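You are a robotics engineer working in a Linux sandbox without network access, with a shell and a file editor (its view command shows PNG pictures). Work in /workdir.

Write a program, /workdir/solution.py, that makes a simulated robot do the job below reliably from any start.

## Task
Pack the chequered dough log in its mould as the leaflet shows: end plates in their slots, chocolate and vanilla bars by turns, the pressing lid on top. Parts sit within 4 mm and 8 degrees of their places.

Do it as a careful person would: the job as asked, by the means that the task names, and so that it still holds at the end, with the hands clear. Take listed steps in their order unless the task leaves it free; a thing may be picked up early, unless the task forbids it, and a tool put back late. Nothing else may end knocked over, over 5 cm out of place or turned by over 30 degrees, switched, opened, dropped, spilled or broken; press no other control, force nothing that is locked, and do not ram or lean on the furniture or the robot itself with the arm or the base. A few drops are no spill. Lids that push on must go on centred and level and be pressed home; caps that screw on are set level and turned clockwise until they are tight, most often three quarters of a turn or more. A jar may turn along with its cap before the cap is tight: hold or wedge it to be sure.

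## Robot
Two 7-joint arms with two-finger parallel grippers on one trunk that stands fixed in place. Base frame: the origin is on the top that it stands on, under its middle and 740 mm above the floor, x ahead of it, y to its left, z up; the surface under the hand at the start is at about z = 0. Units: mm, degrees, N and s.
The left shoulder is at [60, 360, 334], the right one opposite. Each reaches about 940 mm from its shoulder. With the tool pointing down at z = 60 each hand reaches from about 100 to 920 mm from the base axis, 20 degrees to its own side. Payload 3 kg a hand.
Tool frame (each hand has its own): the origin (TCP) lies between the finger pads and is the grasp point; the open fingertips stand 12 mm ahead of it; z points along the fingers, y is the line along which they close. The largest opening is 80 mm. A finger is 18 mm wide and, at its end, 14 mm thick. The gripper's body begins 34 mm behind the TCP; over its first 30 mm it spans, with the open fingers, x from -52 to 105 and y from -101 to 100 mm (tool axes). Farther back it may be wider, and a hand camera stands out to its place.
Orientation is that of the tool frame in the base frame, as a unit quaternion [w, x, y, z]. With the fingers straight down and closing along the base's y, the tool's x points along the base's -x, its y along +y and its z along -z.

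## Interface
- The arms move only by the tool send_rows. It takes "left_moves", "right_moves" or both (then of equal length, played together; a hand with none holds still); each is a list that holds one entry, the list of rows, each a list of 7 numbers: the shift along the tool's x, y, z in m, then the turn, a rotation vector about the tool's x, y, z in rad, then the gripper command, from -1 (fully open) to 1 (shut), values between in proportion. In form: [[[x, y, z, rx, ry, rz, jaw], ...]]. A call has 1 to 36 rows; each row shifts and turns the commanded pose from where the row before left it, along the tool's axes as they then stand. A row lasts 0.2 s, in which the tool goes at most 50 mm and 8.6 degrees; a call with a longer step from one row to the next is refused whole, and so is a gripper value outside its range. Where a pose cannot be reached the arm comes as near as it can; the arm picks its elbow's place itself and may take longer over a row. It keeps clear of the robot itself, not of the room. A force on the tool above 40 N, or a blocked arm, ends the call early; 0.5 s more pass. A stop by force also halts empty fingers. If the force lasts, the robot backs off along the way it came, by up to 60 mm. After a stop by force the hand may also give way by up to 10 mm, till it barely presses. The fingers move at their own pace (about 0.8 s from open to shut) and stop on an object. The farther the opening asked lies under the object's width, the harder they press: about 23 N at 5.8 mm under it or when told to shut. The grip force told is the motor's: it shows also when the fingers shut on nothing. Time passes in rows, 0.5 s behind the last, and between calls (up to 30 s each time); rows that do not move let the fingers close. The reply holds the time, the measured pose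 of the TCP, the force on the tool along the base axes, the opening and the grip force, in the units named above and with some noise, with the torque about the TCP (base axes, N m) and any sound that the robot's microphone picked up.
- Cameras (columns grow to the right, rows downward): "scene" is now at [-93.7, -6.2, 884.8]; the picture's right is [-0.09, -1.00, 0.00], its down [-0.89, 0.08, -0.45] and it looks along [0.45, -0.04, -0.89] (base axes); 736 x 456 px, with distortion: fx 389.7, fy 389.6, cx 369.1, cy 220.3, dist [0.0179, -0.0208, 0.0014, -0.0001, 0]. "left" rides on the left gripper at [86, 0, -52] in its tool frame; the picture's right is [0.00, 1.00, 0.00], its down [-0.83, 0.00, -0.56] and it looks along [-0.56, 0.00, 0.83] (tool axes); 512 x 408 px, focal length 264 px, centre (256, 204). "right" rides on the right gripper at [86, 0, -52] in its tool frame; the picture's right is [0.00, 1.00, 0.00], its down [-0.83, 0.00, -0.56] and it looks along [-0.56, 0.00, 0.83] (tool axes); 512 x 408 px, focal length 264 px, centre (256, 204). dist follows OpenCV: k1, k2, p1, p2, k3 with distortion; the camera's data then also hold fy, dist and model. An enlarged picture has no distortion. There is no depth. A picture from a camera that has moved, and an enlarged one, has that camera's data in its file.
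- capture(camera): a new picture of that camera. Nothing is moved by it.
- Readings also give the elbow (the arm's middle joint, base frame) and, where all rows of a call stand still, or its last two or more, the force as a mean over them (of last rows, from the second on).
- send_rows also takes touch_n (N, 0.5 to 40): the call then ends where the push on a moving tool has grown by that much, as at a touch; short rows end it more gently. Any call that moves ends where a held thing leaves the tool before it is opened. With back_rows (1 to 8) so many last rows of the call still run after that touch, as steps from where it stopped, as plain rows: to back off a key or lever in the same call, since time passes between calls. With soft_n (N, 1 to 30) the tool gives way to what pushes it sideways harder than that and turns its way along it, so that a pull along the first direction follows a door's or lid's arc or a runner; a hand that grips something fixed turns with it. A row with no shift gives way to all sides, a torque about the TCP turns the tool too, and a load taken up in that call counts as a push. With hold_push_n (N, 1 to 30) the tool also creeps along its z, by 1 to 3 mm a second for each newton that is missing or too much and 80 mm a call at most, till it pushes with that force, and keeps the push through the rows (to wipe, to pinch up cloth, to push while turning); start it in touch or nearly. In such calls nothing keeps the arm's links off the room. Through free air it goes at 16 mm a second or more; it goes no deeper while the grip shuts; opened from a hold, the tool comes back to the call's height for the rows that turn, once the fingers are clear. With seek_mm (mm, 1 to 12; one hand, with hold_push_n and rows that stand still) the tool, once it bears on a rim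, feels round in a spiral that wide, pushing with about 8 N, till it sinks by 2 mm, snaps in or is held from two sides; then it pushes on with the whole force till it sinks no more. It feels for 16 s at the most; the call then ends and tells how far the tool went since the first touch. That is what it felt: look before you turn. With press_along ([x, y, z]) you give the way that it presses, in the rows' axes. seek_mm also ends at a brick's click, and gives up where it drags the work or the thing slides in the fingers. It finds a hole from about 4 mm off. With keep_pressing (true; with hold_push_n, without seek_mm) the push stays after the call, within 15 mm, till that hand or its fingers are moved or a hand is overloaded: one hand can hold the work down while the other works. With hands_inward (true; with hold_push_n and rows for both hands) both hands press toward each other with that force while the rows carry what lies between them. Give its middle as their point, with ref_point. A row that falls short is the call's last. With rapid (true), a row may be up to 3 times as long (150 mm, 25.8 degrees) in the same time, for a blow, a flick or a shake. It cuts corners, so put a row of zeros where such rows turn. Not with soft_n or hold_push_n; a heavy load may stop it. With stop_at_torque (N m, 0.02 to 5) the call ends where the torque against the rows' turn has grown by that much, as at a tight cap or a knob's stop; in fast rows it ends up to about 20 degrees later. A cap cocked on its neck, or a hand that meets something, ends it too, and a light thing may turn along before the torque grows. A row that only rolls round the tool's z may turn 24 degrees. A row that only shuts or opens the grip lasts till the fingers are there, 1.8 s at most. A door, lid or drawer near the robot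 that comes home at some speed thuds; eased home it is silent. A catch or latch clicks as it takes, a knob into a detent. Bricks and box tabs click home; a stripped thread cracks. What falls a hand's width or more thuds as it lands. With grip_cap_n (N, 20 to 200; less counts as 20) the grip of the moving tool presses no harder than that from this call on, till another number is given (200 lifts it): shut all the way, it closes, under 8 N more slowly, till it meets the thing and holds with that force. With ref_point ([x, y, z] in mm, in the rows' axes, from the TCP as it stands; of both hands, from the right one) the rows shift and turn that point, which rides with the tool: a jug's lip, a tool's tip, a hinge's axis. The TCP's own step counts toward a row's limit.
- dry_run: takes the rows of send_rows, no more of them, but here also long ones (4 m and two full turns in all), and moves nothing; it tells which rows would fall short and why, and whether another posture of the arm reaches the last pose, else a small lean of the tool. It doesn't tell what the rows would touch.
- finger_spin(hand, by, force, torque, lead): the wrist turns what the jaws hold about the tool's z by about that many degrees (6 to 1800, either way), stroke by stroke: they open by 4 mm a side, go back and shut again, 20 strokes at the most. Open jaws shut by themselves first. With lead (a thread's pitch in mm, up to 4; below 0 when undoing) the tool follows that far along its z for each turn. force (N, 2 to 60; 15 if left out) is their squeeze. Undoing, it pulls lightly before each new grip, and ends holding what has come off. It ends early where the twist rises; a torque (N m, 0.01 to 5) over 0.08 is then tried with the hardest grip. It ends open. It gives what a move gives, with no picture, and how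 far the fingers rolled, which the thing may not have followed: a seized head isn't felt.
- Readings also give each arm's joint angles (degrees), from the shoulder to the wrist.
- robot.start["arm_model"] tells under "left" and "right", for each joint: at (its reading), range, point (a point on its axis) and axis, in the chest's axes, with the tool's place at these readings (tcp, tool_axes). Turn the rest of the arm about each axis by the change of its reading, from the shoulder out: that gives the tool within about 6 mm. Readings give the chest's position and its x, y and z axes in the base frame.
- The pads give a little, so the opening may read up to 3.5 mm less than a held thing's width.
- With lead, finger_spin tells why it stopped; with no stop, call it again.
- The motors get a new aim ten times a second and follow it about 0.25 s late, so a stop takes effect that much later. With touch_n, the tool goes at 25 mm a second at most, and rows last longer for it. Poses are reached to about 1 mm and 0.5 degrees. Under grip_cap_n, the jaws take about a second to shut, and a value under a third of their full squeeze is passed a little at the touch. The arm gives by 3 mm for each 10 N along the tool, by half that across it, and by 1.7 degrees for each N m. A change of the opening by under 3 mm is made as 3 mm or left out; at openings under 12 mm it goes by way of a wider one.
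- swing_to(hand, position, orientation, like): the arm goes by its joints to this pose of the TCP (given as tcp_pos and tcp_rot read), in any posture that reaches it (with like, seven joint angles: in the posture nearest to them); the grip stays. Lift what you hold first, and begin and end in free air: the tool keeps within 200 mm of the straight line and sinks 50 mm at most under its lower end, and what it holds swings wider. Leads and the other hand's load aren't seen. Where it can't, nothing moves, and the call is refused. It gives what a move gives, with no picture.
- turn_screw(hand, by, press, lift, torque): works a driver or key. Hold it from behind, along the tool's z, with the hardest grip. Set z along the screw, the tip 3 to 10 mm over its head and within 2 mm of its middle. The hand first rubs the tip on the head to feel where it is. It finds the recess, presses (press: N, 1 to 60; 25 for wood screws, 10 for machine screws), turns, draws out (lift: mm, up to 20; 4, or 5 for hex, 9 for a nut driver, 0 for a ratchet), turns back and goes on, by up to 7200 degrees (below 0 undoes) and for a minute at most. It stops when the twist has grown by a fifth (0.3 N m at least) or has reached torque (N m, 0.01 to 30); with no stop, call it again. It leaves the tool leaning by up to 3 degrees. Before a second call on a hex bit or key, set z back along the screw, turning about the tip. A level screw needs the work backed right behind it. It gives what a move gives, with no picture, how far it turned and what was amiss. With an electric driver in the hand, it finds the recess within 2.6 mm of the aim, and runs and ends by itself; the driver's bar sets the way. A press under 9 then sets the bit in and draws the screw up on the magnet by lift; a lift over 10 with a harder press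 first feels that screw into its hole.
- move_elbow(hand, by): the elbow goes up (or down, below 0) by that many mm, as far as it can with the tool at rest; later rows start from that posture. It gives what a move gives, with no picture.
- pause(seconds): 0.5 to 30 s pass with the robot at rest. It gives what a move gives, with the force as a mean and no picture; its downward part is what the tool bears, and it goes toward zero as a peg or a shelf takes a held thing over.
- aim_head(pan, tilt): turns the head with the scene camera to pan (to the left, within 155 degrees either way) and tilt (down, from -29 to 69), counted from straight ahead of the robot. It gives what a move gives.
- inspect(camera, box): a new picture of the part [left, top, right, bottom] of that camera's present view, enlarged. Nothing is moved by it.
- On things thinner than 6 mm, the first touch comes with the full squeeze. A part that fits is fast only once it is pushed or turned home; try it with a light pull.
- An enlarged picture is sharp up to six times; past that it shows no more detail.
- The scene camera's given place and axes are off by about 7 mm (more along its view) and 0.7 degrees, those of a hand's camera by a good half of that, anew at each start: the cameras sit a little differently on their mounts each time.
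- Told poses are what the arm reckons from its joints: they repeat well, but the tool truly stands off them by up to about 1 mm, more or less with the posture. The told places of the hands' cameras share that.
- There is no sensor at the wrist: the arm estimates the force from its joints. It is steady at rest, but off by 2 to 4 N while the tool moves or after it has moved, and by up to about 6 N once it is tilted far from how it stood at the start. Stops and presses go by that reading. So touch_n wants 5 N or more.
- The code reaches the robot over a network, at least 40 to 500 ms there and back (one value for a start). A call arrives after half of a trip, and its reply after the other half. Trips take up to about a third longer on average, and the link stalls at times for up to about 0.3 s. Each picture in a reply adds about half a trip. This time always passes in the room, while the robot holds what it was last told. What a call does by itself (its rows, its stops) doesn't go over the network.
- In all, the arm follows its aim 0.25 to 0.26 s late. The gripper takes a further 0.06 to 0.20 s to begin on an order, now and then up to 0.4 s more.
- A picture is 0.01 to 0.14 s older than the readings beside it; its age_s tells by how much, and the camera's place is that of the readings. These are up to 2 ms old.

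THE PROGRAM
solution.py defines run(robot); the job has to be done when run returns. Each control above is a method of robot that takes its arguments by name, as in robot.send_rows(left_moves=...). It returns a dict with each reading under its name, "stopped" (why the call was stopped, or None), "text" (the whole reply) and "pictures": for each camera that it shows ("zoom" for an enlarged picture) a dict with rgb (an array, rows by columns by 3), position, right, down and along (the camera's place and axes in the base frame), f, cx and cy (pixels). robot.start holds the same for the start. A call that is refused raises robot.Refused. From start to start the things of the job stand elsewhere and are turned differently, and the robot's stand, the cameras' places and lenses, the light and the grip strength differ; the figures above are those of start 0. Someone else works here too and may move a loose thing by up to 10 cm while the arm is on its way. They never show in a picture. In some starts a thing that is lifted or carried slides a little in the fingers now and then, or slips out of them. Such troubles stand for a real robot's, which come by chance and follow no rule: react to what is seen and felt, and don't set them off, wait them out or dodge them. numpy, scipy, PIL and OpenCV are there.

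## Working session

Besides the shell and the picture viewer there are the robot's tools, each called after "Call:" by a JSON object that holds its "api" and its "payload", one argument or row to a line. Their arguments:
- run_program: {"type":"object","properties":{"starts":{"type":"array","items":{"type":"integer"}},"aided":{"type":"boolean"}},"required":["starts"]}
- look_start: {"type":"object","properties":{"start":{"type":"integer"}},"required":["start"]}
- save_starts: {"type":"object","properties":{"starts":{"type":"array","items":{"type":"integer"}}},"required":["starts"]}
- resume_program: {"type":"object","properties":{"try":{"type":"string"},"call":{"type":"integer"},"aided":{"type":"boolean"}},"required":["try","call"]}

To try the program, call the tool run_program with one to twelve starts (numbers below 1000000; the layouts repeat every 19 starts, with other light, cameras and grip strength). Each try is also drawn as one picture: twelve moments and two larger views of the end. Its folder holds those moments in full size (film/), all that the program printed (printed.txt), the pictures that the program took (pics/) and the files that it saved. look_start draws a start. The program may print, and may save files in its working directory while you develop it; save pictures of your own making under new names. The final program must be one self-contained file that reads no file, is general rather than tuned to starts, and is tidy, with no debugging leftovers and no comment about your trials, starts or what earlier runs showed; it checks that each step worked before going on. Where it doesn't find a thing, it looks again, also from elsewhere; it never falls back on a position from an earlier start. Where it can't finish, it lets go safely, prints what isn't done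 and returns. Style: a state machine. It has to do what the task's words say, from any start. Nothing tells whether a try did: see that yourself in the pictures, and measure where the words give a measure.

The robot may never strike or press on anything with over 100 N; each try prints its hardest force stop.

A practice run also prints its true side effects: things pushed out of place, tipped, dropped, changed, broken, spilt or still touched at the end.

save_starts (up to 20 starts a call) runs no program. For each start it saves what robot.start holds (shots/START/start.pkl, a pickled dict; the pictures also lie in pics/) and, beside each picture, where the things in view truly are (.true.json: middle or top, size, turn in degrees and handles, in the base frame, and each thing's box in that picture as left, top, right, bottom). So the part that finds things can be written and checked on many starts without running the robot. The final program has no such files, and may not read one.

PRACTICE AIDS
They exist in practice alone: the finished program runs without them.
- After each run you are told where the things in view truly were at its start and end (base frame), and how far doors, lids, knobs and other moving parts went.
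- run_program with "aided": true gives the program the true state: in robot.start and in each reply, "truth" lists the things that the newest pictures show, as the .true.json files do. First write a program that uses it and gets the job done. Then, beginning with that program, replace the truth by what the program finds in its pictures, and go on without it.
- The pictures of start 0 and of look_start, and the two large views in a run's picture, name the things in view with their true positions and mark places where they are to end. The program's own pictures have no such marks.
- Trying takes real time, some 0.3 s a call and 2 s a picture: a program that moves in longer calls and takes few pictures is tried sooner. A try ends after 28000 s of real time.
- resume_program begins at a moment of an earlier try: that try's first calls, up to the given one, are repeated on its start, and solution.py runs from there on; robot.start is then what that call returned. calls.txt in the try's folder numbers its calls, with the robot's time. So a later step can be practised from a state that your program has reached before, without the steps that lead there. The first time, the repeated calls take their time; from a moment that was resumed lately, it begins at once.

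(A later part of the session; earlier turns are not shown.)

View /workdir/dev/a.png

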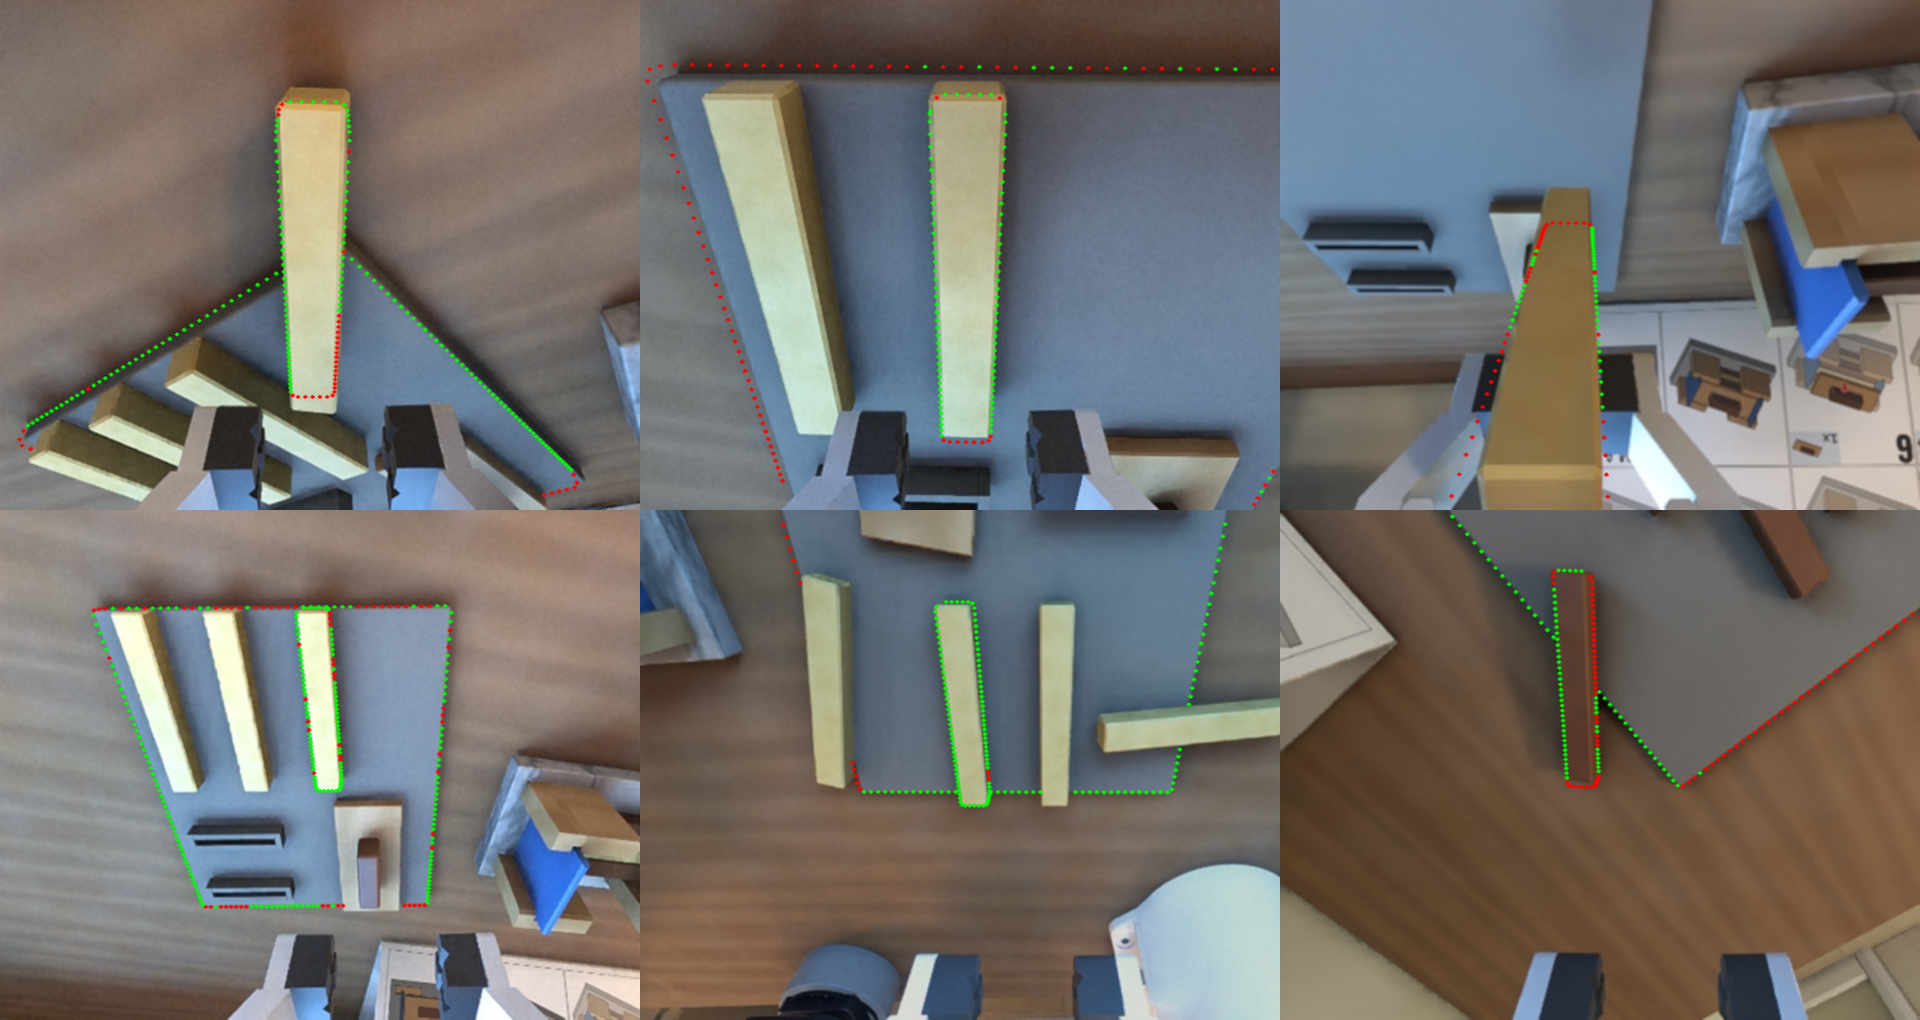

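```bash
cd /workdir && for r in runs/020* runs/021*; do echo $r $(grep -B1 "settle_held .* bar" $r/log.txt | grep -v '^--' | awk '/ w /{w=$(NF-1)"/"$NF} /settle_held/{printf "%s%s ", w, ($5<0.6?"LOST":"")}'); done; grep -n -A28 "grasp #32" runs/021_start8/log.txt | sed -e 's/  */ /g' | cut -c1-150; grep -h -i "thud\|sound" runs/021_start1/*.txt | head
```

```text
runs/020_start4 17.4/1.1 17.4/1.2 17.4/1.1 17.4/1.3 17.4/1.5 17.4/1.0 17.4/1.4 17.4/1.2 17.6/2.2 17.4/1.6 17.4/0.8 17.4/1.2 17.6/2.1 17.4/1.1 17.4/1.4 17.4/1.2 17.4/1.1 17.4/0.9
runs/020_start6 17.5/1.4 17.5/0.7 17.5/1.3 17.5/0.8 17.5/1.4 17.5/1.4 17.5/0.4 17.5/1.1 17.8/2.1 17.5/1.1 17.5/1.0 17.5/1.1 17.9/2.0 17.9/1.8 16.9/0.1LOST 17.8/1.5 17.8/1.9 17.8/1.4 17.5/0.8
runs/021_start0 17.5/1.3 17.5/1.1
runs/021_start1 17.3/1.5 17.3/1.0 17.3/1.5 17.3/0.8 17.3/0.7 17.3/1.2 17.3/0.8 17.3/1.0 17.6/2.3 17.6/1.8 17.3/1.3 17.3/0.7 17.6/2.0 17.6/2.1 17.6/1.8 17.0/0.1LOST 17.3/1.3 17.3/1.1
runs/021_start3 17.3/1.2 17.5/1.2 17.5/1.1 17.5/0.8 17.5/1.7 17.7/2.3 17.3/1.2 17.5/1.2 17.5/1.7 17.5/0.8 17.5/1.1 17.5/1.4 17.5/1.1 17.5/1.3 17.5/0.6 17.5/1.6 17.3/0.9 17.5/0.9 17.5/1.2 17.7/1.4 17.7/2.2 17.7/1.7
runs/021_start5 17.2/0.8 17.2/0.6 17.2/1.3 17.2/1.4 17.2/1.2 17.2/0.8 17.2/1.1 17.2/1.6 17.6/2.1 17.2/1.4 17.2/1.0 17.2/1.2 17.6/1.8 17.2/1.0 17.2/0.8 17.2/1.2 17.2/0.6 17.6/1.6 17.2/1.0
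runs/021_start8 17.3/1.0 17.3/1.3 17.2/1.4 17.2/0.9 17.2/1.0 17.2/0.4 17.3/1.6 17.3/1.0 17.7/1.9 17.3/1.1 17.2/1.0 17.3/1.3 17.7/2.1 17.3/1.1 17.2/1.1LOST 17.3/1.3 17.3/1.3 17.3/0.7 17.3/1.0
runs/021_start9 17.5/0.9 17.5/1.2 17.5/0.6 17.5/1.3 17.9/1.6 17.7/1.5 17.7/1.9 17.9/2.2 17.9/2.1 17.7/1.6 17.9/2.5 17.5/0.7 17.5/1.3 17.5/0.8 17.9/2.5 17.5/2.2 17.7/1.6 17.5/1.0 17.9/1.9 17.9/2.2
385:grasp #329 t=482 cpu=52 bar 2 of layer 3
386- #330 l to [ 283.3 -210.9 57.2] off [-0.2 0.1 0.6] [-0.2 -0.2 0.1] F [-1.6, 0.3, 1.3] w 28.1 0.0
387- #331 l to [ 291.3 -212.2 34.6] off [ 0.5 -1.2 -0.1] [-0.1 0.3 0.1] F [-1.5, 0.9, 1.4] w 28.1 0.1
388- #332 l to [ 291.5 -212.6 34.5] off [ 0.3 -0.9 -0.1] [-0.1 0.2 0.1] F [-1.5, 0.6, 1.5] w 17.3 1.2
389- #333 l to [ 291.9 -213.4 54.4] off [-0.8 -0.1 -0.3] [ 0.1 -0. -0.1] F [-1.3, -0.6, 0.2] w 17.2 0.9
390- #334 l to [ 291.9 -213.4 145.6] off [ 0.1 -0.4 -0.4] [ 0. -0. -0.1] F [-1.1, -0.6, 0.1] w 17.2 1.1
391- v335 settle_held vanilla bar 0.56 at [ 284.7 -212.7 126.7] moved [ 14. 0.8 -4.6 0.2 -49.7 0.1] err [-2.3 2.3 11.7] -0.0 tilt 49.8/60 
392- !! Setback('the vanilla bar is not in the fingers')
393-recover #335 t=490 cpu=52 bar 2 of layer 3
394- #336 l to [ 283.1 -212.6 200. ] off [-1. -0.3 -0.3] [0. 0. 0.] F [-1.6, 0.9, -1.3] w 17.2 0.6
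395-put_back #336 t=493 cpu=52 bar 2 of layer 3
396- #337 l to [ 291.9 -213.4 145.6] off [-0.1 -0.5 0.5] [ 0. -0. -0.1] F [-2.6, -0.3, 1.0] w 17.2 0.9
397- #338 l to [ 291.9 -213.4 59.4] off [-0.2 -0.6 0.2] [ 0. -0. -0.1] F [-1.0, 0.8, 1.0] w 17.0 0.1
398- #339 l to [ 291.8 -213.6 59.5] off [-0. -0.3 0.1] [ 0. -0. -0.1] F [-1.2, 0.8, 1.1] w 28.1 0.1
399- #340 l to [ 291.8 -213.7 84.5] off [-0.4 0.3 -0.1] [ 0. -0. -0.1] F [-1.4, 0.0, 0.6] w 28.1 0.1
400- #341 l to [ 291.7 -213.6 152. ] off [0. 0.4 0.8] [ 0.1 -0. -0. ] F [-0.7, 0.0, -0.3] w 28.1 0.1
401-search #341 t=503 cpu=52 bar 2 of layer 3
402- v349 settle pressing lid 0.91 at [ 442.7 -264.2 11.2] moved [ 0.8 0.2 -10.2 -0.2 0. -0.2] err [ 9.7 -4.2 -16.8] -0.1 tilt 1.8/0 
403- v349 settle vanilla bar 0.61 at [ 287.8 -213.7 19. ] moved [ 1.1 -4.2 -0. 0.1 -0. 3.9] err [-0.2 1.3 -0. ] -0.1 tilt 0.1/0 
404-choose #349 t=508 cpu=57 bar 2 of layer 3
405- plan ('left', array([ 287.8, -213.7, 19. ]), array([ 0., 0., 14., 0., 10., 0.]), 28, 0)
406-approach #349 t=508 cpu=57 bar 2 of layer 3
407- #352 swing left [ 75. 20. -0. 109. -12. 47. -105.] off 2.5
408- #353 l to [ 249.7 -246.3 219.8] off [-0.3 -0.9 0.6] [-0.1 0.1 -0. ] F [-0.8, 0.4, 0.6] w 0.0 33.2
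409- #354 l to [ 249.6 -246.6 220. ] off [-0.2 -0.6 0.3] [-0.1 0.1 -0. ] F [-0.5, 0.5, 0.4] w 28.1 0.0
410- v355 settle vanilla bar 0.86 at [ 284.2 -210.8 7.8] moved [ 3.9 -2.4 -11.2 -0.6 -0.3 0.1] err [ -3.8 4.2 -11.2] 0.1 tilt 0.6/0 
411- dry every row is in reach
412- #357 l to [ 276.7 -210.2 66.2] off [-0.2 -1.1 0.3] [-0.1 -0.1 0. ] F [-1.4, -0.5, 1.4] w 28.1 0.1
413- v358 settle vanilla bar 0.98 at [ 287.1 -214.1 20.1] moved [-3.2 2.8 12.3 0. 1.7 -0.3] err [-0.9 0.9 1.1] -0.2 tilt 1.5/0 
```

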